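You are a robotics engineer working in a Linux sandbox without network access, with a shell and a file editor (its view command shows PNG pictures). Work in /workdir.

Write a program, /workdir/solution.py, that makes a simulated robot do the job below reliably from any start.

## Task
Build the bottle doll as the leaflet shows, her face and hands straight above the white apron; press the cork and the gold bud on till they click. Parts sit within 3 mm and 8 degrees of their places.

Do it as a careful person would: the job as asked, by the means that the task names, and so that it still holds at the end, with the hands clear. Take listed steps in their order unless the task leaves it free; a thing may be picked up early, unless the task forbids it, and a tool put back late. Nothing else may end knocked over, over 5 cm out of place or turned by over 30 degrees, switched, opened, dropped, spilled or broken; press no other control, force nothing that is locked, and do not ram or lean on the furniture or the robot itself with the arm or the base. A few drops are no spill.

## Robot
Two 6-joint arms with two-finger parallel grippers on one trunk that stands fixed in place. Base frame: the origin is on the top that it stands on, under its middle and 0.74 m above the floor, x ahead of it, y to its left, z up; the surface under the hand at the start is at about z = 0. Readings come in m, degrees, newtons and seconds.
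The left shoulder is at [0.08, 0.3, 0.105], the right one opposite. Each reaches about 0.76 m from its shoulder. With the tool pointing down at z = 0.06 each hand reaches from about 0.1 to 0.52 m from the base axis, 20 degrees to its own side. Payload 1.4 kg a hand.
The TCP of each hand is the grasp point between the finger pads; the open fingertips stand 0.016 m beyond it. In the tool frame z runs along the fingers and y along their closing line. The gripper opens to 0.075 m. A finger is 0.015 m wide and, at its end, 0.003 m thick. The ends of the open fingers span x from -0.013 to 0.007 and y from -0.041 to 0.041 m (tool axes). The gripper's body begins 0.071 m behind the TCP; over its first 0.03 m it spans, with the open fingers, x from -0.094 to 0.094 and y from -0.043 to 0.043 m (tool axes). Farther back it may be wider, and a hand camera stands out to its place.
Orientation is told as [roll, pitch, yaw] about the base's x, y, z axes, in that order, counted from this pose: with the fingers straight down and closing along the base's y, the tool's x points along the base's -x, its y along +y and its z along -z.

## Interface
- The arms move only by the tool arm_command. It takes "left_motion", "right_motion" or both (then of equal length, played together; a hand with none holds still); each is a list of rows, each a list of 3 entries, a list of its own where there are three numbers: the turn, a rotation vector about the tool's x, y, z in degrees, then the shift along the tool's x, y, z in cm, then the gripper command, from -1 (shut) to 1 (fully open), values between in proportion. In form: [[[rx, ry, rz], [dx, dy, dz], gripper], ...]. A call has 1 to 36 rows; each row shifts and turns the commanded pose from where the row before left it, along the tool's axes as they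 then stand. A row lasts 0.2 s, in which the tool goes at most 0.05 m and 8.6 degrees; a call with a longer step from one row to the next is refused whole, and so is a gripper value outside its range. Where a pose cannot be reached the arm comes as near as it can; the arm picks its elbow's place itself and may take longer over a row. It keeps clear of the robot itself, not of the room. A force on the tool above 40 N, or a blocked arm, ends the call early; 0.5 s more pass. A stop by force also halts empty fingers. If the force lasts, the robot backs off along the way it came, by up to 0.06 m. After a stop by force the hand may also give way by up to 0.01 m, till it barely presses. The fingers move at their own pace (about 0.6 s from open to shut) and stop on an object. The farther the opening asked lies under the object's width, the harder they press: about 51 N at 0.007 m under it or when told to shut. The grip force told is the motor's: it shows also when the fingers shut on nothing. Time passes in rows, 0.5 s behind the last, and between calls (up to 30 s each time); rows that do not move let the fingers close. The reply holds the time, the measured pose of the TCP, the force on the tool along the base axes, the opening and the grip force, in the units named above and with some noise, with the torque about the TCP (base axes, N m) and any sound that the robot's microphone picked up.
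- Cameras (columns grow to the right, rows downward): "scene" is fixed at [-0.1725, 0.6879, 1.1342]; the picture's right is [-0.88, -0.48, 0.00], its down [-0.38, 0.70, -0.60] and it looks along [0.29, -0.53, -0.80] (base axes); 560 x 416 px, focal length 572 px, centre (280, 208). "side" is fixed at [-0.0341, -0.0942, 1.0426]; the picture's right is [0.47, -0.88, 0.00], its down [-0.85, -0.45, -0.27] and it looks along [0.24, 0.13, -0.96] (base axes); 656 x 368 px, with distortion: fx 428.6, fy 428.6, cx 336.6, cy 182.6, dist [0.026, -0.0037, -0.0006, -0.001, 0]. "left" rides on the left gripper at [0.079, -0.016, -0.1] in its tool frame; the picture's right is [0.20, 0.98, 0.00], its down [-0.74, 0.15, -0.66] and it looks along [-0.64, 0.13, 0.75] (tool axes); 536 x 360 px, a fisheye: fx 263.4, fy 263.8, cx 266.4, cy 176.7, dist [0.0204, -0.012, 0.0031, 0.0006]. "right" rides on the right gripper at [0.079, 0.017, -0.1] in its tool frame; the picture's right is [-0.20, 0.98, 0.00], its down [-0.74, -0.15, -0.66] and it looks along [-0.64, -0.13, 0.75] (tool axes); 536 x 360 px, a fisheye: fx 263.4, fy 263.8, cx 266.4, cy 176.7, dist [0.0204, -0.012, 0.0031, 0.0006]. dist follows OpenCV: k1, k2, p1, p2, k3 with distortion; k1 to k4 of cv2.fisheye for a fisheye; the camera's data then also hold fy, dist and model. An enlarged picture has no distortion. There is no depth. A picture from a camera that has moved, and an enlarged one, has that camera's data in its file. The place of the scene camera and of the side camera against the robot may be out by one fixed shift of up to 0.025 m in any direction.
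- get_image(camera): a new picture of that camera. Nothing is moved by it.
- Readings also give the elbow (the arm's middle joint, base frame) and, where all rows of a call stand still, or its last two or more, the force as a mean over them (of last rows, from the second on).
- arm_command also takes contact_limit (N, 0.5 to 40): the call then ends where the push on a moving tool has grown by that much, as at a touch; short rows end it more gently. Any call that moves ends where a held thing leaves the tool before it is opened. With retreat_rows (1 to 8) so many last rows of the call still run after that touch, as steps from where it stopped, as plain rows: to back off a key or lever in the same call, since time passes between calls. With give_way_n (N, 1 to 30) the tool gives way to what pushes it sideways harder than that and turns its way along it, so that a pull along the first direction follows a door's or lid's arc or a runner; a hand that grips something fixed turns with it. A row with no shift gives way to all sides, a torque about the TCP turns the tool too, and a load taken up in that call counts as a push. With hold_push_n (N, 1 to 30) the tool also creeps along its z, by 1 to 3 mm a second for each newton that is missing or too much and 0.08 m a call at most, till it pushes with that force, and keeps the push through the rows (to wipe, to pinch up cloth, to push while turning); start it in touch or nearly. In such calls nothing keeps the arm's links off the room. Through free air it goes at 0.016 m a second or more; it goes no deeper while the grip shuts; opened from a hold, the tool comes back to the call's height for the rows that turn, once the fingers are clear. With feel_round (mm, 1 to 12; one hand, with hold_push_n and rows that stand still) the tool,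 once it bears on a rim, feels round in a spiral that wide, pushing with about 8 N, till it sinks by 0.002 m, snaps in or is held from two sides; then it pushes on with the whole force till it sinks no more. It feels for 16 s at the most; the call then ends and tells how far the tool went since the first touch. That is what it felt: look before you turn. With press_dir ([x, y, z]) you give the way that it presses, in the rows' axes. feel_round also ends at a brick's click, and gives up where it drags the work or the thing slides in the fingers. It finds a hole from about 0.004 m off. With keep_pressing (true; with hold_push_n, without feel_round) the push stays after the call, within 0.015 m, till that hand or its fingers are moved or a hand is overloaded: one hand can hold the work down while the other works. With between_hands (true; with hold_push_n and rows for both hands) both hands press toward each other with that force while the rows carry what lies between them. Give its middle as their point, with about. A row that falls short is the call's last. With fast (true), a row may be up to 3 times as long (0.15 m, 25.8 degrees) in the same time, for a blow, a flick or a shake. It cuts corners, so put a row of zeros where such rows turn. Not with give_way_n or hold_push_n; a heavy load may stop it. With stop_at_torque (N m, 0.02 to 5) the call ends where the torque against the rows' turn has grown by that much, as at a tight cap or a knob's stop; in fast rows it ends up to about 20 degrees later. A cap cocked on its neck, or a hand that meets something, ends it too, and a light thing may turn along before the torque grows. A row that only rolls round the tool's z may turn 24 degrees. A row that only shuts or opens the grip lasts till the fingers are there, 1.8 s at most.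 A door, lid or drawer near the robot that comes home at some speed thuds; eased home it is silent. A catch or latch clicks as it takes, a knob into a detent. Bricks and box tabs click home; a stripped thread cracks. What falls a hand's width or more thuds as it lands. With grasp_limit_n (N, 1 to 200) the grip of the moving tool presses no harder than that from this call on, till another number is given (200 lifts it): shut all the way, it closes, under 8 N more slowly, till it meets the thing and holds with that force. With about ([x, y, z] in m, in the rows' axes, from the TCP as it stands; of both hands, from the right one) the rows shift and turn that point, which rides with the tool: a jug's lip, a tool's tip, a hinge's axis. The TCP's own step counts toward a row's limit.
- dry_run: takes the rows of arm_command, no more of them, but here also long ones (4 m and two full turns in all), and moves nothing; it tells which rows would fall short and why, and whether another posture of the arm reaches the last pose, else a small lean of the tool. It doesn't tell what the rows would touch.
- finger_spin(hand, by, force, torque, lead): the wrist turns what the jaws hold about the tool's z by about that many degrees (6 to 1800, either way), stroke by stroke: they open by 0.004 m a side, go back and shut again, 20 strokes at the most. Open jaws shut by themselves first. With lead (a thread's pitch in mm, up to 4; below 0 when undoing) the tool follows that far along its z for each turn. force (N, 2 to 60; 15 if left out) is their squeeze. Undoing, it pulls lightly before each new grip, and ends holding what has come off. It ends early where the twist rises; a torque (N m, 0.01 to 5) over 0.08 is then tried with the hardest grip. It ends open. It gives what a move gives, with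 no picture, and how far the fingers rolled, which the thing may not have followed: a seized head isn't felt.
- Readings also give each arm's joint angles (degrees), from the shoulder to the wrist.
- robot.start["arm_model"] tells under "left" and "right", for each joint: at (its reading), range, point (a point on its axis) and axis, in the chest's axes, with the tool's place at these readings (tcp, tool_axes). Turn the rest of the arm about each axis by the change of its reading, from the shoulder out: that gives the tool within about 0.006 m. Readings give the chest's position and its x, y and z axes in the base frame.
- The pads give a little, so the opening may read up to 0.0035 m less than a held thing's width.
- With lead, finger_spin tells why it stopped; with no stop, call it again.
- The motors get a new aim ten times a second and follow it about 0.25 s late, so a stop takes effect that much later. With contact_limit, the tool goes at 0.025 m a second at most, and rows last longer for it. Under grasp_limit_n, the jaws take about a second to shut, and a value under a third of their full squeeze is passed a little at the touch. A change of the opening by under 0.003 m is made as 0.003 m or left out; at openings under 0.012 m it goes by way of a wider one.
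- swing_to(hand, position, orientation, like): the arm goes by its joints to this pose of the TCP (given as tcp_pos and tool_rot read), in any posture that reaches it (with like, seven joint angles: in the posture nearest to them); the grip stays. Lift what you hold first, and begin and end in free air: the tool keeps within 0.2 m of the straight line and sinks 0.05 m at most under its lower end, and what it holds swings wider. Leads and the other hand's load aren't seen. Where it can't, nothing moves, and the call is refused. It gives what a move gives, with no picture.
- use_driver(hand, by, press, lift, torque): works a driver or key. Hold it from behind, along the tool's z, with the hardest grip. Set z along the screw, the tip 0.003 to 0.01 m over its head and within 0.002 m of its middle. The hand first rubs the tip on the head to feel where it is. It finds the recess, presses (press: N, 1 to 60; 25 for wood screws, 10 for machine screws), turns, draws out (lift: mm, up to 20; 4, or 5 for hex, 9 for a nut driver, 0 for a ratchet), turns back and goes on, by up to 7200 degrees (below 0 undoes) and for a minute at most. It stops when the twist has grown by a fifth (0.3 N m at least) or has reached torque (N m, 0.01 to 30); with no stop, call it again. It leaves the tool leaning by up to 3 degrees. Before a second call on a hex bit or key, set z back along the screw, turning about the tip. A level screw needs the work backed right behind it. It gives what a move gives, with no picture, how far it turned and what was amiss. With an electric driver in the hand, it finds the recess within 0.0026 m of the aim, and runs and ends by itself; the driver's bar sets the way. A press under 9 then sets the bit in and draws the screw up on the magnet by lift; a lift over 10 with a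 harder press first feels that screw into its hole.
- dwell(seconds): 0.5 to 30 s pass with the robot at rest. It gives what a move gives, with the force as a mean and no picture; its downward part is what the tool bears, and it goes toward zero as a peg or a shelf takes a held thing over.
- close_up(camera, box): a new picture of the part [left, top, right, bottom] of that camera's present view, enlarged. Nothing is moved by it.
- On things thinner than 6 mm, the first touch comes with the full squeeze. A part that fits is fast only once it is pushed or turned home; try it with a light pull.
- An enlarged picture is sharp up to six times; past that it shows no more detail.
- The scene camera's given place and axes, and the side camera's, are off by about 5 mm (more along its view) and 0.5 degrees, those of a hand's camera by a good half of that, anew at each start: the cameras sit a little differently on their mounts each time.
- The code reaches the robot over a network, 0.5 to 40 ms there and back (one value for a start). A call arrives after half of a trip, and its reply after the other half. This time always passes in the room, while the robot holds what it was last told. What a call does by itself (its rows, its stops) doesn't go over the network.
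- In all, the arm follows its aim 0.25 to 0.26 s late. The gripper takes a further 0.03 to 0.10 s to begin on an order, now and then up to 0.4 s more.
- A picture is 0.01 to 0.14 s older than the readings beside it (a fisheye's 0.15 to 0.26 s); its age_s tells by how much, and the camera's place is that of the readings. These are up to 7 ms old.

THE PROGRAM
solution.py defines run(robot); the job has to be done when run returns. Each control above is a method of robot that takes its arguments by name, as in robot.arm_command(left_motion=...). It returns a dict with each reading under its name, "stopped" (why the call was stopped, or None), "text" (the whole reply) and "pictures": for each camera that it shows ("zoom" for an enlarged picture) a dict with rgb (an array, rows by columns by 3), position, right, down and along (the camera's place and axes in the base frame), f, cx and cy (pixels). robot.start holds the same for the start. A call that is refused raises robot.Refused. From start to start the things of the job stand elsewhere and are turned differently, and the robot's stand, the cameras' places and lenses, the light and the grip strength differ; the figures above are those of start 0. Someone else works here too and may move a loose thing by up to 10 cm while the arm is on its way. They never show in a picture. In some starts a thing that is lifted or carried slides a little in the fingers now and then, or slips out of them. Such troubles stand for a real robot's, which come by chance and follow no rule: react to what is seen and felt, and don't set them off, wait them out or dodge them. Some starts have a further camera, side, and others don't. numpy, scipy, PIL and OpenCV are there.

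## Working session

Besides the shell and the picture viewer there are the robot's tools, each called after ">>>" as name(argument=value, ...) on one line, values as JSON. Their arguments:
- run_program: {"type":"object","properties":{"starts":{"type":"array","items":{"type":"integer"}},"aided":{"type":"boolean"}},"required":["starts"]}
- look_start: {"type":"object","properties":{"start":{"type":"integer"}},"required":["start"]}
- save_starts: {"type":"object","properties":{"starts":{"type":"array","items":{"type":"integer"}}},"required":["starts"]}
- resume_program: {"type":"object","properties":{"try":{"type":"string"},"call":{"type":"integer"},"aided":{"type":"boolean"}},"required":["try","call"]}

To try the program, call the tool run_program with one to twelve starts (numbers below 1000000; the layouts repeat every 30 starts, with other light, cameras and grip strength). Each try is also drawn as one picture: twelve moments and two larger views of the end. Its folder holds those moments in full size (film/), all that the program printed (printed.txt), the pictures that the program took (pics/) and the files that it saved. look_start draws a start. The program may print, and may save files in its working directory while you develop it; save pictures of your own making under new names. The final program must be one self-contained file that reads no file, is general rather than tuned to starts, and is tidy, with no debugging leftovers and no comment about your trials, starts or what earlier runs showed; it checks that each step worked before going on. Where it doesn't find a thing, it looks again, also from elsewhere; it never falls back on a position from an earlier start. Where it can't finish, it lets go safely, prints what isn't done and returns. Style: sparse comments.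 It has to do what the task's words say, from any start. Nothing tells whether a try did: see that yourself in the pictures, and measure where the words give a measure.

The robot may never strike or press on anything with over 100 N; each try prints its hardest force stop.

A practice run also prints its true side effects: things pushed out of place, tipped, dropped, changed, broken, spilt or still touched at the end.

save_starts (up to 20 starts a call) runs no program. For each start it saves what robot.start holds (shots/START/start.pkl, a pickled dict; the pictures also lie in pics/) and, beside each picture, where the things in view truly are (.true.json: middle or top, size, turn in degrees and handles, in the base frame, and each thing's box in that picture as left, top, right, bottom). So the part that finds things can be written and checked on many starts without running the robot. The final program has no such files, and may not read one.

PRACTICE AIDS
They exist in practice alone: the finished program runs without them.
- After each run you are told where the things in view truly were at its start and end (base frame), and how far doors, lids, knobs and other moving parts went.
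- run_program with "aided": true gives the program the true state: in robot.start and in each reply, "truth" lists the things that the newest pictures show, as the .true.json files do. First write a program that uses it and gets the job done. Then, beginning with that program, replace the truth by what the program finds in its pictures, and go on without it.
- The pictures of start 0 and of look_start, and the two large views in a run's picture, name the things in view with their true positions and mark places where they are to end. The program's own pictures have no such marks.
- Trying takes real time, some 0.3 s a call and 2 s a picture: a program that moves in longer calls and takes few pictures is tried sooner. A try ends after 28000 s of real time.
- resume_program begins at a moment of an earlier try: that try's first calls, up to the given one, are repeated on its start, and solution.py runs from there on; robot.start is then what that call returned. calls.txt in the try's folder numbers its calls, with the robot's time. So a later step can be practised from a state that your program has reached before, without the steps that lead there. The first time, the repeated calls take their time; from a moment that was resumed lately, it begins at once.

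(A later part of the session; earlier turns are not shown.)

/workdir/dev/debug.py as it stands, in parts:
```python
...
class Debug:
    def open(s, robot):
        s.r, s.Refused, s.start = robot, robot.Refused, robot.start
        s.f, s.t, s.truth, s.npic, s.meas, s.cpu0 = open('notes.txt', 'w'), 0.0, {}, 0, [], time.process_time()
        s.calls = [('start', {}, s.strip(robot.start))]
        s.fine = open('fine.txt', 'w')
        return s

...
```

```bash
cd /workdir && cut -c1-260 runs/012_start12/notes.txt; echo; cut -c1-260 runs/012_start29/notes.txt | tail -50
```

```text
[34 68s c20] found bottle off[ 2.7 -2.9  0. ] tilt 0.1/0 dyaw 54.1
[40 83s c25] found sash off[1.5 1.  0. ] tilt 0.1/0
[42 87s c29] found bodice off[0.3 0.8 0. ] tilt 0.0/0 dyaw 0.0
[44 93s c31] found necklace off[ 0.8  1.1 -0.5] tilt 0.0/0
[46 98s c34] found head off[-1.9 -1.4  0.1] tilt 0.1/0 dyaw -0.2
[48 104s c37] found pad off[ 1.1  0.7 -0. ] tilt 0.1/0
[50 109s c39] found large pot off[ 0.8 -2.2  0.1] tilt 0.0/0
[53 118s c42] found small pot off[-1.2 -0.4  0. ] tilt 0.0/0
[56 126s c44] found bud off[-2.7  0.1  0.1] tilt 0.1/0
[68 156s c48] grasp bottle left open 47 off[ 1.3 -0.2  0. ] tilt 0.2/0 dyaw 0.4 miss [-0.4 -0.1  0.1] lag [-0.1  0.6 -2.9]
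[69 158s c48] gap 24.6
[73 162s c49] held bottle [-0.2  0.1 -0.4 -0.  -0.4  0.3] off[ 0.8 -0.5  1.3] tilt 0.7/0 dyaw 0.1
[85 180s c51] set down bottle off[1.  0.2 0. ] tilt 0.1/0 dyaw -1.1
[85 180s c51] DONE bottle
[85 180s c51] plan sash left 1.08
[92 192s c52] grasp sash left open 63 off[1.7 0.9 0.1] tilt 0.1/0 miss [-0.3 -0.4  0.3] lag [ 0.   0.9 -0.7]
[93 193s c52] gap 40.800000000000004
[96 196s c53] held sash [ 1.   0.1 -1.2  0.1  0.8  0.2] off[ 1.6  1.2 -0.2] tilt 1.3/0
[108 215s c56] aligned sash watched True [  0.2  -0.2 132.3] lag [-1.3 -0.5  1.5] off[ 2.4 -0.4 -0.7] tilt 0.4/1 | off[ 1.8  0.6 -0. ] tilt 0.1/0 dyaw 0.1
[117 227s c56] seated sash [0.3 0.1 0.1 0. ] False | off[ 1.8  0.6 -0. ] tilt 0.1/0 dyaw 0.1
[129 243s c59] sits sash [ 0.3 -0.5  0.3  0. ] off[ 3.5  2.  -0.5] tilt 0.4/0 | off[ 2.8  1.8 -0. ] tilt 0.1/0 dyaw -0.2
[129 243s c59] DONE sash
[129 243s c61] plan bodice left 1.14
[135 255s c62] grasp bodice left open 61 off[0.2 0.3 0.1] tilt 0.0/0 dyaw 0.1 miss [-0.4  0.1  0.2] lag [-0.5  0.1 -0. ]
[136 256s c62] gap 37.5
[139 259s c63] held bodice [ 0.8 -0.1 -1.2 -0.   0.3  0.2] off[ 0.3  1.2 -0.1] tilt 0.4/0 dyaw 0.3
[150 274s c66] aligned bodice watched True [  0.4   0.  131.8] lag [ 0.9 -0.4 -0.1] off[ 1.9  0.4 -0.3] tilt 0.2/0 dyaw 0.1 | off[ 2.1  0.9 -0.1] tilt 0.1/0 dyaw 0.0
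[156 283s c66] seated bodice [0.3 0.7 0.2 0. ] False | off[ 2.1  0.9 -0.1] tilt 0.1/0 dyaw 0.0
[167 298s c69] sits bodice [0.5 0.  0.3 0.1] off[ 2.   0.7 -1. ] tilt 0.3/0 dyaw 0.0 | off[ 2.8  1.5 -0.1] tilt 0.0/0 dyaw -0.1
[167 298s c69] DONE bodice
[167 298s c69] plan necklace left 1.43
[173 307s c70] grasp necklace left open 66 off[-0.2  0.6 -0.4] tilt 0.0/0 miss [-0.   0.4  0.1] lag [-0.1 -0.4  0. ]
[174 308s c70] gap 41.7
[177 312s c70] held necklace [-0.  -0.1 -0.6 -0.3  0.4 -0.2] off[ 0.1 -0.   0.6] tilt 0.7/0
[193 332s c73] aligned necklace watched True [  0.3   0.5 132.7] lag [-0.   0.5  1. ] off[2.4 0.3 0.1] tilt 0.4/1 | off[ 2.4  0.9 -0.1] tilt 0.1/0 dyaw -0.0
[198 336s c73] seated necklace [0.5 0.7 0.1 0. ] False | off[ 2.4  0.9 -0.1] tilt 0.1/0 dyaw -0.0
[209 350s c76] sits necklace [ 0.6 -0.1  0.1  0. ] off[ 3.1  0.9 -0.7] tilt 0.1/0 | off[ 3.1  1.5 -0.1] tilt 0.1/0 dyaw -0.3
[209 350s c76] DONE necklace
[209 350s c77] plan cork left 0.72
[218 364s c78] grasp cork left open 28 off[0.5 1.2 0.1] tilt 0.7/0 miss [-0.5 -0.2  0.5] lag [-0.6 -0.2  1.2]
[219 365s c78] gap 4.8
[222 369s c79] held cork [-0.9  0.2 -2.4  0.1  1.4 -0.4] off[ 0.3  0.9 -0.3] tilt 1.4/0
[235 386s c83] aligned cork watched True [  0.3  -0.1 144.8] lag [ 0.6 -0.   3.4] off[ 2.4  1.6 -0. ] tilt 0.1/1 | off[ 2.   0.9 -0.1] tilt 0.2/0 dyaw -0.2
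[247 402s c83]   reply: None [('heard', 'snap')]
[248 404s c83] seated cork [  5.4 -11.3   1.3   0. ] False | off[ 2.   0.9 -0.1] tilt 0.2/0 dyaw -0.2
[260 420s c86] sits cork [ 0.8 -6.9  1.2 -0. ] off[ 3.   0.7 -6.8] tilt 1.1/1 | off[ 2.8  0.5 -0.1] tilt 0.2/0 dyaw 0.1
[268 436s c89] grasp cork left open 28 off[ 2.7  0.4 -6.5] tilt 0.9/1 miss [ 0.2  0.2 -0.6] lag [ 0.3 -1.1 -1.8]
[269 437s c89] gap 23.099999999999998
[271 441s c89] SETBACK the grip on the cork isn't right
[275 447s c90] sits cork [ 2.1 -6.5  1.7 -0. ] off[ 2.4  0.2 -6.4] tilt 1.6/1 | off[ 2.8  1.6 -0.1] tilt 0.2/0 dyaw 1.0
[281 461s c93] grasp cork left open 28 off[ 2.1 -0.  -6.5] tilt 1.2/1 miss [-0.1 -0.1  0.1] lag [-0.2  0.1 -0. ]
[282 463s c93] gap 23.099999999999998
[284 466s c93] SETBACK the grip on the cork isn't right
[287 470s c95] sits cork [ 2.1 -6.5  1.8 -0. ] off[ 2.6  1.  -6.4] tilt 1.6/1 | off[ 2.6  1.7 -0.1] tilt 0.3/0 dyaw 0.0
[294 482s c97] grasp cork left open 28 off[ 1.8  0.5 -6.2] tilt 1.6/1 miss [-0.8  0.6  0. ] lag [-0.6 -0.4 -1.3]
[295 484s c97] gap 23.099999999999998
[297 488s c97] SETBACK the grip on the cork isn't right
[301 494s c99] sits cork [ 2.5 -6.3  1.7 -0. ] off[ 1.6  0.9 -6.2] tilt 1.5/1 | off[ 2.6  1.7 -0.1] tilt 0.3/0 dyaw -0.1
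[307 508s c101] grasp cork left open 28 off[ 1.4  0.9 -6.3] tilt 1.6/1 miss [-0.4  0.7 -0.2] lag [-0.6 -0.4 -0.5]
[308 509s c101] gap 23.099999999999998
[310 513s c101] SETBACK the grip on the cork isn't right
[313 516s c103] sits cork [ 2.6 -6.2  1.8 -0. ] off[ 1.7  0.9 -6.1] tilt 1.6/1 | off[ 2.6  1.6 -0.1] tilt 0.3/0 dyaw -0.1
[319 528s c106] grasp cork left open 28 off[ 1.5  0.7 -6.3] tilt 1.4/1 miss [-0.1  0.5 -0.9] lag [ 0.1 -0.8 -0.7]
[320 529s c106] gap 22.8
[322 533s c106] SETBACK the grip on the cork isn't right
[325 536s c107] sits cork [ 2.2 -6.3  1.7 -0. ] off[ 1.9  1.  -6.2] tilt 1.5/1 | off[ 2.6  1.5 -0.1] tilt 0.3/0 dyaw -0.1
[332 549s c110] grasp cork left open 28 off[ 1.4  0.6 -6.2] tilt 1.4/1 miss [-0.5 -0.3  0.3] lag [-0.4  0.9 -1.4]
[333 551s c110] gap 22.8
[335 554s c110] SETBACK the grip on the cork isn't right
[339 561s c112] sits cork [ 2.6 -6.2  1.7 -0. ] off[ 1.6  0.6 -6.1] tilt 1.5/1 | off[ 2.6  1.5 -0.1] tilt 0.4/0 dyaw -0.1
[345 575s c115] grasp cork left open 28 off[ 1.7  0.5 -6.3] tilt 1.1/1 miss [0.6 0.4 0.1] lag [-0.2 -0.5  0.5]
[346 577s c115] gap 23.099999999999998
[348 580s c115] SETBACK the grip on the cork isn't right
[352 586s c117] sits cork [ 2.1 -6.4  1.3 -0. ] off[ 1.7  0.7 -6.3] tilt 1.1/1 | off[ 2.6  1.4 -0.1] tilt 0.4/0 dyaw -0.1
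[363 606s c120] grasp cork left open 28 off[ 1.5  0.6 -6.4] tilt 1.3/1 miss [ 0.4 -0.7 -0.6] lag [-0.5 -0.   2. ]
[364 607s c120] gap 22.8
[366 611s c120] SETBACK the grip on the cork isn't right
[366 611s c120] GIVE UP debug
[366 611s c120] end; pictures 107

[483 718s c124] seated cork [ 4.7 -9.8  1.4  0. ] False | off[ 2.5  1.1 -0.2] tilt 0.3/0 dyaw -1.5
[493 731s c125] sits cork [ 0.   0.1  0.3 -0. ] off[ 2.4 -0.1  0.1] tilt 0.6/1 | off[ 3.   0.5 -0.2] tilt 0.3/0 dyaw -1.2
[504 747s c128] grasp cork right open 28 off[ 2.4  0.1 -0.1] tilt 0.7/1 miss [ 0.2  0.3 -0. ] lag [-1.   1.2  0.6]
[505 748s c128] gap 4.7
[514 758s c129] seated cork [ 4.2 -9.1  1.2  0. ] False | off[ 3.   0.8 -0.2] tilt 0.3/0 dyaw -1.2
[524 771s c130] sits cork [0.  0.  0.3 0. ] off[ 2.3 -1.   0. ] tilt 0.6/1 | off[ 3.   0.4 -0.2] tilt 0.3/0 dyaw -0.9
[536 792s c133] grasp cork left open 28 off[ 2.6 -1.1 -0.2] tilt 0.6/1 miss [-0.4  1.  -0.4] lag [ 1.5 -2.8  0.1]
[537 793s c133] gap 4.7
[551 808s c134] seated cork [  5.  -11.    0.8  -0. ] False | off[ 3.2 -1.2 -0.2] tilt 0.3/0 dyaw -1.0
[561 825s c135] sits cork [ 0.  -0.1  0.4 -0. ] off[ 2.  -0.9 -0.1] tilt 0.7/0 | off[ 2.7 -0.2 -0.2] tilt 0.3/0 dyaw -0.6
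[569 840s c138] grasp cork left open 28 off[ 2.2 -0.7 -0.4] tilt 0.6/0 miss [ 0.1 -0.2 -0.7] lag [ 0.7 -1.9 -1.3]
[570 842s c138] gap 4.7
[584 857s c139] seated cork [  4.4 -11.    0.8  -0. ] False | off[ 3.9 -0.6 -0.2] tilt 0.3/0 dyaw -0.7
[594 873s c140] sits cork [ 0.   0.   0.4 -0. ] off[ 2.3 -0.3 -0. ] tilt 0.8/0 | off[ 3.1  0.4 -0.2] tilt 0.4/0 dyaw -0.3
[605 891s c142] grasp cork left open 28 off[ 2.5 -0.4 -0.2] tilt 0.8/0 miss [-0.2  0.1  0.5] lag [ 1.2 -1.3  1.2]
[606 892s c142] gap 4.7
[618 906s c142]   reply: stopped in row 4 (left hand): the arm was blocked; the commanded pose is now the measured one [('stops so far', 1), ('stopped in row 4 (left hand)', 'the arm was blocked; the commanded pose is now the measured one')]
[618 906s c142] SETBACK the left arm stopped: stopped in row 4 (left hand): the arm was blocked; the commanded pose is now the measured one
[619 907s c142]   reply: None [('stops so far', 1)]
[620 909s c142]   reply: None [('stops so far', 1)]
[621 913s c143]   reply: None [('stops so far', 1)]
[622 916s c143]   reply: None [('stops so far', 1)]
[623 916s c143] SETBACK the bottle isn't where it was
[624 918s c143]   reply: None [('stops so far', 1)]
[625 921s c143]   reply: None [('stops so far', 1)]
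[627 924s c143]   reply: None [('stops so far', 1)]
[629 929s c144]   reply: None [('stops so far', 1)]
[631 932s c144]   reply: None [('stops so far', 1)]
[632 936s c146]   reply: None [('stops so far', 1)]
[634 941s c148]   reply: None [('stops so far', 1)]
[636 947s c151]   reply: None [('stops so far', 1)]
[638 952s c153]   reply: None [('stops so far', 1)]
[640 955s c153]   reply: None [('stops so far', 1)]
[642 958s c153]   reply: None [('stops so far', 1)]
[644 961s c153]   reply: None [('stops so far', 1)]
[646 964s c154]   reply: None [('stops so far', 1)]
[647 970s c157]   reply: None [('stops so far', 1)]
[649 975s c161]   reply: None [('stops so far', 1)]
[651 981s c164]   reply: None [('stops so far', 1)]
[653 987s c167]   reply: None [('stops so far', 1)]
[655 993s c169]   reply: None [('stops so far', 1)]
[657 997s c169]   reply: None [('stops so far', 1)]
[659 1000s c169]   reply: None [('stops so far', 1)]
[661 1003s c170]   reply: None [('stops so far', 1)]
[662 1007s c171]   reply: None [('stops so far', 1)]
[664 1010s c172]   reply: None [('stops so far', 1)]
[666 1014s c174]   reply: None [('stops so far', 1)]
[668 1019s c176]   reply: None [('stops so far', 1)]
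[669 1019s c177] GIVE UP the bottle can't be found
[669 1019s c177] end; pictures 156
```

View /workdir/runs/012_start12/film.png

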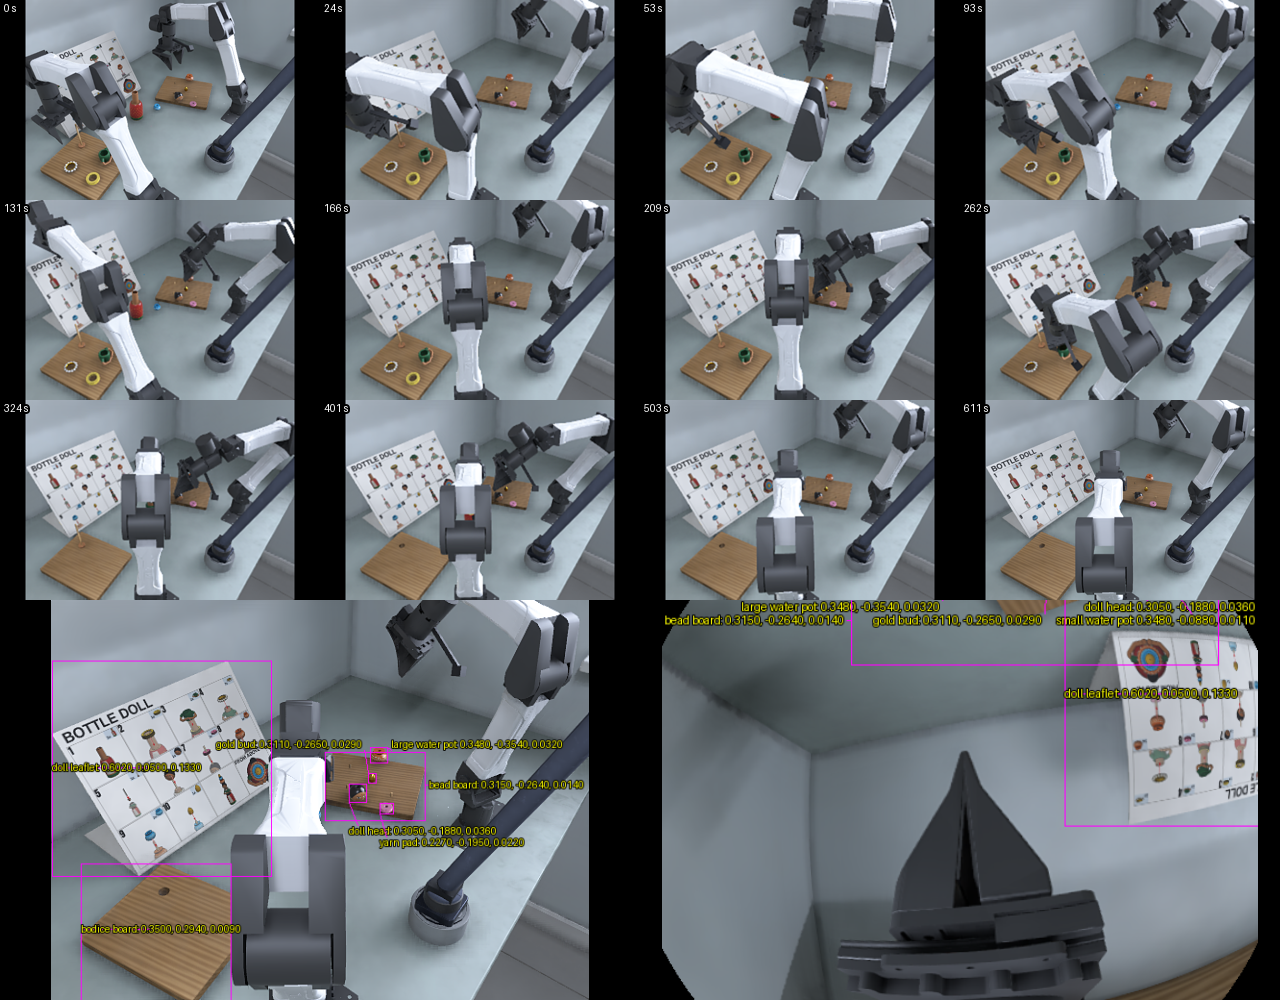

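```bash
cd /workdir && awk -F'[][ ]' '$2>=235 && $2<=250' runs/012_start12/fine.txt | cut -c1-200; echo; grep -n "cork\|reply" runs/012_start29/notes.txt | cut -c1-220 | head -22; cat dev/debug.py
```

```text
[235 386s c83] aligned cork watched True [  0.3  -0.1 144.8] lag [ 0.6 -0.   3.4] off[ 2.4  1.6 -0. ] tilt 0.1/1 | off[ 2.   0.9 -0.1] tilt 0.2/0 dyaw -0.2
[236 386s c83] lower 141.8 2.8 [0.3 0.3] lag [0.5 0.3 0.6] [0.1, -0.2, 1.2]
[237 388s c83] lower 138.8 2.4 [-0.3  1. ] lag [-0.4  0.6 -1.8] [1.1, -0.5, 1.0]
[238 390s c83] lower 135.8 4.3 [-0.4  3. ] lag [-2.   2.5 -6.1] [-0.7, 0.0, 3.3]
[239 391s c83] lower 130.8 8.5 [0.1 5.8] lag [ -5.9   5.9 -14.3] [-0.8, 0.5, 2.8]
[240 392s c83] lower 130 9.2 [-0.1  5.4] lag [ -6.2   6.3 -15.7] [-1.2, 0.2, 4.6]
[242 396s c83] press 3.0 138.2 lag [0.4 0.3 1.6] [-0.8, 0.5, 3.1] False 4.8
[243 397s c83] press 6.0 136.9 lag [ 0.2 -0.5  1.2] [0.4, 0.1, 5.9] False 4.8
[244 398s c83] press 9.0 133.4 lag [ 1.  -0.3  3.5] [0.8, -1.4, 8.9] False 4.8
[245 400s c83] press 12.0 131.1 lag [ 1.5 -1.4  2.2] [0.4, 0.8, 12.0] False 4.8
[246 401s c83] press 15.0 128.8 lag [ 2.2 -1.5  2.2] [-1.4, 1.1, 14.6] False 4.8
[247 402s c83]   reply: None [('heard', 'snap')]
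[247 402s c83] press 18.0 122.3 lag [ 2.1 -2.5  6.3] [1.1, -0.8, 16.9] False 4.8
[248 404s c83] press 21.0 118.7 lag [ 3.6 -3.4  3.5] [-0.5, 0.0, 21.7] False 4.8
[248 404s c83] seated cork [  5.4 -11.3   1.3   0. ] False | off[ 2.   0.9 -0.1] tilt 0.2/0 dyaw -0.2

42:[248 396s c87] plan cork left 0.74
43:[257 410s c88] grasp cork left open 28 off[ 0.5 -0.2  0.1] tilt 0.8/0 miss [ 0.6 -0.1  0.3] lag [-0.5 -2.6 -0.3]
45:[261 415s c89] held cork [-0.7  0.2 -2.  -0.1  1.1  0. ] off[0.2 0.3 1. ] tilt 1.1/1
46:[274 432s c92] aligned cork watched True [ -0.    0.4 144.4] lag [ 1.8 -1.5  1.5] off[ 1.1 -0.  -0.4] tilt 0.1/1 | off[ 2.1  0.4 -0. ] tilt 0.2/0 dyaw 0.2
47:[286 448s c93]   reply: None [('heard', 'snap')]
48:[287 450s c93] seated cork [  5.6 -11.1   1.1   0. ] False | off[ 2.1  1.4 -0. ] tilt 0.2/0 dyaw 0.2
49:[299 465s c95] sits cork [0.1 0.1 1.7 0. ] off[ 2.4 -0.   0.2] tilt 1.8/2 | off[ 3.1  0.9 -0. ] tilt 0.2/0 dyaw 0.1
50:[308 482s c98] grasp cork left open 28 off[ 2.4 -0.2  0.1] tilt 2.1/2 miss [-0.6  0.3  0.4] lag [ 1.9 -2.3  1.6]
52:[320 496s c99] seated cork [ 3.8 -9.9  1.1 -0. ] False | off[ 3.3 -1.6 -0.1] tilt 0.2/0 dyaw 0.0
53:[329 508s c100] sits cork [ 0.1  0.   0.8 -0. ] off[ 2.6 -0.4  0.2] tilt 0.9/1 | off[ 2.7 -0.4 -0.1] tilt 0.2/0 dyaw 0.3
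54:[341 526s c103] grasp cork left open 28 off[ 3.  -0.3 -0. ] tilt 0.4/1 miss [-0.5 -0.2  1. ] lag [ 1.4 -1.2  0.9]
56:[357 544s c104] seated cork [  5. -11.   1.  -0.] False | off[ 4.  -1.7 -0.1] tilt 0.2/0 dyaw 0.3
57:[367 560s c105] sits cork [ 0.1 -0.   0.8 -0. ] off[ 1.6 -0.6  0.1] tilt 0.9/1 | off[ 2.8 -0.6 -0.1] tilt 0.2/0 dyaw -0.1
58:[378 579s c108] grasp cork left open 28 off[ 1.9 -0.7 -0.2] tilt 0.4/1 miss [0.1 0.4 0.3] lag [ 1.5 -1.   3.6]
60:[391 594s c109] seated cork [  4.7 -11.2   0.9  -0. ] False | off[ 3.1 -1.1 -0.1] tilt 0.2/0 dyaw -0.2
61:[401 610s c110] sits cork [ 0.  -0.   0.3 -0. ] off[ 1.9 -0.4  0. ] tilt 0.6/0 | off[ 2.5  0.  -0.1] tilt 0.2/0 dyaw -0.1
62:[408 622s c113] grasp cork right open 28 off[ 2.3 -0.  -0.1] tilt 0.7/0 miss [-0.2 -0.2 -0.3] lag [-0.1  0.9 -1.8]
64:[423 639s c113] seated cork [  5.5 -11.7   1.5   0. ] False | off[ 2.8  0.4 -0.1] tilt 0.2/0 dyaw -0.0
65:[433 652s c115] sits cork [0.  0.  0.3 0. ] off[ 2.6 -0.6  0.1] tilt 0.6/0 | off[ 3.3 -0.1 -0.1] tilt 0.3/0 dyaw -0.6
66:[441 666s c118] grasp cork right open 28 off[ 2.9 -0.3 -0. ] tilt 0.7/0 miss [-0.3 -0.4  0.6] lag [-1.6 -0.5  0.1]
68:[452 679s c119] seated cork [ 4.4 -9.   1.4  0. ] False | off[ 3.4  0.2 -0.2] tilt 0.3/0 dyaw -0.6
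69:[462 691s c121] sits cork [ 0.  -0.   0.4 -0. ] off[ 1.8 -0.8  0. ] tilt 0.7/0 | off[ 3.5 -0.3 -0.2] tilt 0.3/0 dyaw -0.5

import pickle, time, traceback
np.set_printoptions(precision=1, suppress=True, linewidth=220)
TRUE = {'doll head': 'head', 'yarn pad': 'pad', 'large water pot': 'large pot', 'small water pot': 'small pot', 'gold bud': 'bud',
        'dress bottle': 'bottle', 'yarn sash': 'sash', 'bodice': 'bodice', 'pearl necklace': 'necklace', 'long-stemmed cork': 'cork',
        'bodice board': 'left board', 'bead board': 'right board', 'doll leaflet': 'leaflet'}
BBOX = {'head': [-5.8, 0, 18], 'bodice': [5.0, 0, 14], 'cork': [0, 0, 48.2], 'left board': [0, 0, 9], 'right board': [0, 0, 14],
        'leaflet': [89.5, 0, 133], 'bottle': [0, 0, 65], 'sash': [0, 0, 5], 'necklace': [0, 0, 4.5], 'pad': [0, 0, 4],
        'large pot': [0, 0, 14], 'small pot': [0, 0, 11], 'bud': [0, 0, 11]}


class Debug:
    def open(s, robot):
        s.r, s.Refused, s.start = robot, robot.Refused, robot.start
        s.f, s.t, s.truth, s.npic, s.meas, s.cpu0 = open('notes.txt', 'w'), 0.0, {}, 0, [], time.process_time()
        s.calls = [('start', {}, s.strip(robot.start))]
        s.fine = open('fine.txt', 'w')
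        return s

    def strip(s, r):
        for t in r.get('truth', []):
            if t['name'] in TRUE:
                s.truth[TRUE[t['name']]] = t
        s.t = r.get('t', s.t)
        out = dict(r)
        out['pictures'] = {k: {a: b for a, b in p.items() if a != 'rgb'} for k, p in r.get('pictures', {}).items()}
        return out

    def __getattr__(s, n):
        if n not in ('arm_command', 'get_image', 'close_up', 'dwell', 'dry_run'):
            raise AttributeError(n)

        def f(**k):
            r = getattr(s.r, n)(**k)
            s.calls.append((n, k, s.strip(r)))
            s.npic += n in ('get_image', 'close_up')
            odd = [x for x in r if not x.startswith(('left_', 'right_', 'chest')) and x not in ('stopped', 'text', 't', 'truth', 'pictures') and 'times;' not in x and 'joints allow' not in x and x != 'taken']
            if r.get('stopped') or odd:
                s.say('  reply:', r.get('stopped'), [(x, r[x]) for x in odd])
            return r
        return f

    def enough(s):
        s.setbacks = s.__dict__.get('setbacks', 0) + 1
        return s.setbacks > 7

    def head(s):
        return f'[{len(s.calls) - 1} {s.t:.0f}s c{time.process_time() - s.cpu0:.0f}]'

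    def say(s, *a):
        print(s.head(), *a, file=s.f, flush=True)
        s.note(*a)

    def note(s, *a):
        print(s.head(), *a, file=s.fine, flush=True)

    def off(s, scene, name):
        if name not in s.truth or name not in scene.parent:
            return ''
        t, T = s.truth[name], scene.where(name)
        d = apply(T, [BBOX[name]])[0] - 1000 * np.array(t['centre'])
        yaw = wrap(bearing(T[:3, 0]) - (t['yaw'] + (90 if name.endswith(('board', 'leaflet')) else -90)) * DEG) / DEG
        return f"off{d} tilt {tilt_of(T) / DEG:.1f}/{t['tilt']}" + (f' dyaw {yaw:.1f}' if name in ('bottle', 'bodice', 'head', 'left board', 'right board', 'leaflet') else '')

    def measured(s, scene, pic, name, M, fit, paint, loose, surprise, seen):
        side = pic.camera
        d = untwist(inv(M) @ fit.T)
        s.note(f'   see p{s.npic} {side[0]} {name} sc {fit.score:.2f} n {fit.count} pt {paint:.2f} {"LOOSE " * loose}su {surprise:.1f} '
               f'{"" if seen else "UNSEEN "}d {norm(d[:3]):.1f} {norm(d[3:]) / DEG:.1f}', s.off(scene, name))
        back = inv(scene.where(side + ' camera'))
        s.meas.append(dict(pic=getattr(pic, 'number', s.npic), call=len(s.calls) - 1, side=side, name=name, M=M, T=fit.T, score=fit.score, count=fit.count, paint=paint,
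                           seen=seen, gap=dict(scene.gap), gain=pic.gain, camera=inv(back), parent=scene.parent.get(name),
                           poses={n: back @ scene.where(n) for n in scene.things() + list(SIDE)}, truth=s.truth.get(name)))

    def close(s):
        s.say('end; pictures', s.npic)
        pickle.dump(dict(calls=s.calls, meas=s.meas), open('log.pkl', 'wb'))


DBG = Debug()
```

```bash
cd /workdir && grep -n "press\|seated" runs/012_start29/fine.txt | cut -c1-200 | head -50
```

```text
125:[119 208s c53] seated sash [0.7 0.5 0.3 0. ] False | off[ 2.8 -0.1 -0.1] tilt 0.1/0 dyaw 0.7
162:[170 276s c63] seated bodice [ 0.7  0.3  0.2 -0. ] False | off[ 2.4  0.6 -0.1] tilt 0.0/0 dyaw 0.1
228:[237 382s c84] seated necklace [0.5 1.  0.2 0. ] False | off[ 1.9  1.1 -0.1] tilt 0.1/0 dyaw 0.4
261:[281 442s c92] press 3.0 138.7 lag [ 0.7 -0.3  1.1] [0.5, -0.2, 1.0] False 4.7
262:[282 443s c92] press 6.0 137.3 lag [-0.1 -0.9  1.4] [-0.2, 0.1, 5.5] False 4.7
263:[283 444s c92] press 9.0 133.8 lag [ 1.  -1.   3.5] [0.4, -1.7, 7.2] False 4.7
264:[284 446s c92] press 12.0 131.4 lag [ 2.  -1.8  2.4] [-0.1, 1.2, 10.8] False 4.7
265:[285 447s c93] press 15.0 129.8 lag [ 1.9 -2.5  1.6] [-0.8, 0.7, 15.5] False 4.7
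267:[286 448s c93] press 18.0 124.6 lag [ 2.7 -2.6  5.2] [2.1, -2.3, 16.3] False 4.7
268:[287 450s c93] press 21.0 118.9 lag [ 3.1 -4.2  5.6] [0.7, -1.5, 19.7] False 4.7
269:[287 450s c93] seated cork [  5.6 -11.1   1.1   0. ] False | off[ 2.1  1.4 -0. ] tilt 0.2/0 dyaw 0.2
281:[315 489s c99] press 3.0 129.5 lag [ 0.2 -0.2  0.9] [0.2, -1.3, 3.5] False 4.7
282:[316 490s c99] press 6.0 128.6 lag [-0.5 -0.9  0.9] [-0.2, -1.0, 4.7] False 4.7
283:[317 492s c99] press 9.0 127.7 lag [ 0.3 -1.2  0.9] [-0.4, 0.7, 8.6] False 4.7
284:[318 493s c99] press 12.0 126.4 lag [ 1.4 -1.4  1.3] [-0.2, 0.3, 11.0] False 4.7
285:[319 494s c99] press 15.0 125.7 lag [ 1.4 -2.2  0.7] [0.1, -0.3, 15.5] False 4.7
286:[320 496s c99] press 18.0 120.1 lag [ 1.5 -3.   5.5] [-0.3, -0.8, 17.7] False 4.7
287:[320 496s c99] seated cork [ 3.8 -9.9  1.1 -0. ] False | off[ 3.3 -1.6 -0.1] tilt 0.2/0 dyaw 0.0
297:[351 535s c104] press 3.0 129.8 lag [0.1 0.  0.3] [1.8, -1.1, 3.1] False 4.7
298:[352 537s c104] press 6.0 129.0 lag [ 0.1 -0.3  0.8] [1.4, -0.8, 5.3] False 4.7
299:[353 538s c104] press 9.0 128.2 lag [ 0.5 -0.6  0.8] [-1.0, 1.9, 6.4] False 4.7
300:[354 540s c104] press 12.0 126.9 lag [ 1.  -2.4  1.3] [0.9, -0.4, 11.2] False 4.7
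301:[355 541s c104] press 15.0 126.2 lag [ 2.6 -1.4  0.6] [-0.3, 0.8, 14.0] False 4.7
302:[356 542s c104] press 18.0 123.4 lag [ 2.3 -2.2  2.8] [0.5, -0.6, 16.9] False 4.7
303:[357 544s c104] press 21.0 119.0 lag [ 3.2 -3.3  4.3] [0.1, 0.0, 19.4] False 4.7
304:[357 544s c104] seated cork [  5. -11.   1.  -0.] False | off[ 4.  -1.7 -0.1] tilt 0.2/0 dyaw 0.3
314:[385 586s c109] press 3.0 129.6 lag [-0.1 -0.6  0.5] [-0.7, -0.6, 1.3] False 4.7
315:[386 587s c109] press 6.0 128.8 lag [ 0.2 -0.4  0.8] [-1.1, 1.6, 4.2] False 4.7
316:[387 589s c109] press 9.0 128.2 lag [ 0.7 -0.6  0.6] [0.1, -0.3, 8.6] False 4.7
317:[388 590s c109] press 12.0 127.0 lag [ 1.  -1.7  1.1] [0.5, 0.1, 12.6] False 4.7
318:[389 591s c109] press 15.0 126.0 lag [ 1.8 -1.9  1. ] [0.0, 0.8, 15.4] False 4.7
319:[390 593s c109] press 18.0 122.1 lag [ 0.8 -3.1  3.9] [0.9, -1.0, 18.0] False 4.7
320:[391 594s c109] press 21.0 118.8 lag [ 2.7 -3.3  3.2] [-1.1, 1.0, 20.3] False 4.7
321:[391 594s c109] seated cork [  4.7 -11.2   0.9  -0. ] False | off[ 3.1 -1.1 -0.1] tilt 0.2/0 dyaw -0.2
331:[417 631s c113] press 3.0 129.5 lag [-0.7 -0.   0.8] [-0.5, 1.1, 3.3] False 5.0
332:[418 632s c113] press 6.0 128.6 lag [0.1 0.7 0.9] [-0.2, 0.7, 4.5] False 5.0
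333:[419 633s c113] press 9.0 127.9 lag [0.7 0.8 0.7] [0.1, -0.2, 8.4] False 5.0
334:[420 635s c113] press 12.0 126.6 lag [2.1 1.4 1.3] [-1.0, -0.5, 11.7] False 5.0
335:[421 636s c113] press 15.0 125.6 lag [1.6 1.9 1. ] [-1.3, -1.5, 14.4] False 5.0
336:[422 637s c113] press 18.0 121.8 lag [2.4 2.5 3.8] [0.2, -0.5, 17.6] False 5.0
337:[423 639s c113] press 21.0 118.3 lag [3.5 3.2 3.5] [0.2, 0.1, 19.5] False 5.0
338:[423 639s c113] seated cork [  5.5 -11.7   1.5   0. ] False | off[ 2.8  0.4 -0.1] tilt 0.2/0 dyaw -0.0
348:[447 672s c119] press 3.0 129.5 lag [0.5 0.1 0.7] [-0.1, 0.0, 1.0] False 4.7
349:[448 673s c119] press 6.0 128.6 lag [ 1.3 -0.2  0.9] [-0.2, 0.0, 6.0] False 4.7
350:[449 675s c119] press 9.0 127.8 lag [1.3 0.6 0.8] [-0.7, 0.3, 8.0] False 4.7
351:[450 676s c119] press 12.0 126.5 lag [2.1 1.5 1.3] [0.1, -0.1, 11.1] False 4.7
352:[451 677s c119] press 15.0 125.4 lag [1.9 2.4 1.1] [-1.2, -0.5, 14.4] False 4.7
353:[452 679s c119] press 18.0 121.0 lag [2.9 2.1 4.4] [0.9, 0.2, 16.3] False 4.7
354:[452 679s c119] seated cork [ 4.4 -9.   1.4  0. ] False | off[ 3.4  0.2 -0.2] tilt 0.3/0 dyaw -0.6
364:[478 711s c124] press 3.0 129.3 lag [-0.2  0.5  0.8] [-1.4, -0.5, 2.1] False 4.7
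```

```bash
cd /workdir && cat dev/lib.py | head -40; python3 - <<'E'
import pickle,numpy as np
np.set_printoptions(precision=1,suppress=True,linewidth=200)
for run,a,b in (('012_start12',233,262),('012_start29',273,301)):
    L=pickle.load(open(f'/workdir/runs/{run}/log.pkl','rb'))['calls']
    print(run)
    for i in range(a,b):
        r=L[i][2];t={x['name']:x for x in r.get('truth',[])}
        c,bo=t.get('long-stemmed cork'),t.get('dress bottle')
        if i==a: print(c,bo)
        if c and bo: print(i,L[i][0][:5],1000*(np.array(c['centre'])-bo['centre']),c['tilt'],bo['tilt'],1000*np.array(bo['centre']),r['left_contact_force'],r['left_finger_gap'],r.get('left_gripper_force'))
E
```

```text
import pickle,time,sys,glob,os,json
for f in sorted(glob.glob('/workdir/src/*.py')): exec(compile(open(f).read(),f,'exec'))
exec(open('/workdir/dev/debug.py').read())
np.set_printoptions(precision=2,suppress=True,linewidth=200)
_s=open('/workdir/dev/models.py').read();exec(_s[_s.index('def overlay'):])
class Quiet:
    def __getattr__(s,n): return lambda *a,**k: ''
DBG=Quiet()
def rgb_of(f): return cv2.imread(f)[...,::-1].copy()
class Run:
    def __init__(s,d):
        s.dir=d;L=pickle.load(open(d+'/log.pkl','rb'));s.calls,s.meas=L['calls'],L['meas']
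        s.files=sorted(f for f in glob.glob(d+'/pics/*.png') if not os.path.basename(f).startswith('000_'))
        s.files.sort(key=lambda f:int(os.path.basename(f).split('_')[0]))
        s.piccalls=[i for i,c in enumerate(s.calls) if c[0] in('get_image','close_up')]
        s.start=s.calls[0][2]
        for k,p in s.start['pictures'].items():
            if os.path.exists(f'{d}/pics/000_{k}.png'): p['rgb']=rgb_of(f'{d}/pics/000_{k}.png')
    def data(s,n):
        c=s.calls[s.piccalls[n-1]];d=dict(list(c[2]['pictures'].values())[0]);d['rgb']=rgb_of(s.files[n-1]);return d,c[1]['camera']
    def pic(s,n): return Picture(*s.data(n))
    def reply(s,n):
        return next(c[2] for c in s.calls[s.piccalls[n-1]::-1] if 'left_tcp_pos' in c[2])
    def truth(s,n=None):
        out={}
        for c in s.calls[:1 if n is None else s.piccalls[n-1]+1]: out.update({TRUE[t['name']]:t for t in c[2].get('truth',[]) if t['name'] in TRUE})
        return out
def scatter(panels,cols,size=(260,200)):
    ims=[]
    for title,x,y,lim in panels:
        im=np.full((size[1],size[0],3),255,np.uint8);x0,x1,y0,y1=lim
        P=lambda a,b:(int((a-x0)/(x1-x0)*size[0]),int((y1-b)/(y1-y0)*size[1]))
        cv2.line(im,P(x0,0),P(x1,0),(190,)*3);cv2.line(im,P(0,y0),P(0,y1),(190,)*3);cv2.rectangle(im,(0,0),size,(0,0,0))
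        for a,b in zip(x,y): cv2.circle(im,P(a,np.clip(b,y0,y1)),2,(200,0,0),-1)
        cv2.putText(im,title,(4,14),0,.45,(0,0,0));ims.append(im)
    cv2.imwrite('/tmp/a.png',np.vstack([np.hstack(ims[i:i+cols]) for i in range(0,len(ims),cols)]))
012_start12
{'name': 'long-stemmed cork', 'centre': [0.297, 0.01, 0.192], 'size': [0.025, 0.025, 0.122], 'yaw': 55.0, 'tilt': 1, 'foot_top_z': [0.13, 0.253]} {'name': 'dress bottle', 'centre': [0.298, 0.011, 0.065], 'size': [0.056, 0.056, 0.13], 'yaw': -50.0, 'tilt': 0, 'foot_top_z': [0.0, 0.13]}
233 arm_c [ -1.  -1. 127.] 1 0 [298.  11.  65.] [1.1, -1.0, -0.8] 0.0048 59.8
234 arm_c [ -1.   0. 127.] 1 0 [298.  11.  65.] [0.7, 0.6, -0.8] 0.0048 60.1
235 arm_c [ -1.  -1. 128.] 1 0 [298.  11.  65.] [-0.5, 1.0, -0.1] 0.0048 59.9
236 arm_c [ -1.  -1. 128.] 1 0 [298.  11.  65.] [0.1, -0.2, 1.2] 0.0048 60.1
237 arm_c [  0.  -1. 125.] 1 0 [298.  11.  65.] [1.1, -0.5, 1.0] 0.0048 60.2
238 arm_c [  0.  -1. 123.] 2 2 [299.  10.  66.] [-0.7, 0.0, 3.3] 0.0048 60.1
239 arm_c [  0.   0. 123.] 3 3 [300.   8.  66.] [-0.8, 0.5, 2.8] 0.0048 60.0
240 arm_c [  0.   0. 123.] 3 3 [300.   8.  66.] [-1.2, 0.2, 4.6] 0.0048 60.5
241 arm_c [  0.   0. 122.] 3 3 [300.   9.  66.] [-1.3, 1.2, -0.2] 0.0048 60.5
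242 arm_c [ -1.   0. 123.] 1 0 [298.  11.  65.] [-0.8, 0.5, 3.1] 0.0048 60.2
243 arm_c [ -1.   0. 122.] 1 0 [298.  11.  65.] [0.4, 0.1, 5.9] 0.0048 60.1
244 arm_c [ -1.   0. 119.] 1 0 [298.  11.  65.] [0.8, -1.4, 8.9] 0.0048 60.0
245 arm_c [ -1.   0. 118.] 1 0 [298.  11.  65.] [0.4, 0.8, 12.0] 0.0048 60.1
246 arm_c [ -1.   0. 117.] 1 0 [298.  11.  65.] [-1.4, 1.1, 14.6] 0.0048 60.3
247 arm_c [ -1.   0. 113.] 1 0 [298.  11.  65.] [1.1, -0.8, 16.9] 0.0048 60.3
248 arm_c [ -1.   1. 113.] 2 0 [298.  11.  65.] [-0.5, 0.0, 21.7] 0.0048 59.5
249 arm_c [ -1.   1. 114.] 1 0 [298.  10.  65.] [-1.8, 2.1, 2.2] 0.0048 59.5
250 arm_c [ -1.   0. 113.] 1 0 [298.  11.  65.] [0.1, 0.6, -0.6] 0.0048 59.8
251 arm_c [ -1.   0. 113.] 1 0 [298.  11.  65.] [-0.1, 0.2, 0.8] 0.0147 0.0
252 arm_c [ -1.   0. 113.] 1 0 [298.  11.  65.] [1.0, -0.7, 0.2] 0.0147 0.0
253 arm_c [ -1.   0. 113.] 1 0 [298.  11.  65.] [0.6, 0.3, -0.5] 0.0147 0.0
254 arm_c [ -1.   0. 113.] 1 0 [298.  11.  65.] [0.8, -0.7, -1.4] 0.0147 0.2Traceback (most recent call last):
  File "<stdin>", line 10, in <module>
KeyError: 'left_contact_force'
```

```bash
cd /workdir && awk -F'[][ ]' '$2>=248 && $2<=262' runs/012_start12/fine.txt | cut -c1-200; cat dev/show.py | head -50
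```

```text
[248 404s c83] press 21.0 118.7 lag [ 3.6 -3.4  3.5] [-0.5, 0.0, 21.7] False 4.8
[248 404s c83] seated cork [  5.4 -11.3   1.3   0. ] False | off[ 2.   0.9 -0.1] tilt 0.2/0 dyaw -0.2
[255 414s c84]    see p74 r bottle sc 0.47 n 138 pt 0.85 su 1.7 d 2.3 0.8 off[ 3.   0.2 -0.1] tilt 0.2/0 dyaw 0.3
[256 414s c84]    see p75 r cork sc 0.72 n 111 pt 0.88 LOOSE su 1.8 d 6.9 1.3 off[ 3.2  0.6 -6.7] tilt 1.1/1
[259 420s c85]    see p76 r bottle sc 0.45 n 249 pt 0.84 su 1.8 d 1.7 0.6 off[ 2.9  0.5 -0.1] tilt 0.2/0 dyaw 0.1
[260 420s c86]    see p77 r cork sc 0.66 n 79 pt 0.92 su 1.1 d 0.5 0.3 off[ 3.   0.7 -6.8] tilt 1.1/1
[260 420s c86] sits cork [ 0.8 -6.9  1.2 -0. ] off[ 3.   0.7 -6.8] tilt 1.1/1 | off[ 2.8  0.5 -0.1] tilt 0.2/0 dyaw 0.1
# show.py run pic[:name] ... : pictures with the fitted outlines
exec(open('/workdir/dev/lib.py').read())
kit=make_kit();SH={n:p.shape for n,p in kit.items()};SH.update({'left board':BOARD,'right board':BOARD,'leaflet':LEAFLET})
size=int(os.environ.get('S',400));ims=[];r=None
for a in sys.argv[1:]:
    if not a[0].isdigit() or '_' in a: r=Run('runs/'+a);continue
    n=int(a.rstrip('r'));pic=r.pic(n);s=size/pic.size[1];im=cv2.resize(pic.rgb[...,::-1],None,fx=s,fy=s,interpolation=cv2.INTER_AREA)
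    y=14
    for m in r.meas:
        if m['pic']==n and m['name'] in SH:
            X=SH[m['name']].outline(inv(m['T'])[:3,3],500)[0]
            if a[-1]!='r':
                for u in (pic.project(apply(m['T'],X))+.5)*s: cv2.circle(im,(int(u[0]),int(u[1])),0,(0,255,0) if m['seen'] else (255,0,255),-1)
            cv2.putText(im,f"{n} {m['side'][0]} {m['name']} {m['score']:.2f} {m['paint']:.2f}",(3,y),0,.45,(0,255,255));y+=15
    ims.append(im[:,max(0,(im.shape[1]-size)//2):][:,:size] if pic.model is None and im.shape[1]<=size+4 else cv2.resize(im,(size,size)))
cols=int(os.environ.get('C',3));ims=[cv2.resize(i,(size,size)) for i in ims];ims+=[ims[0]*0]*(-len(ims)%cols)
cv2.imwrite('/tmp/a.png',np.vstack([np.hstack(ims[i:i+cols]) for i in range(0,len(ims),cols)]))
```

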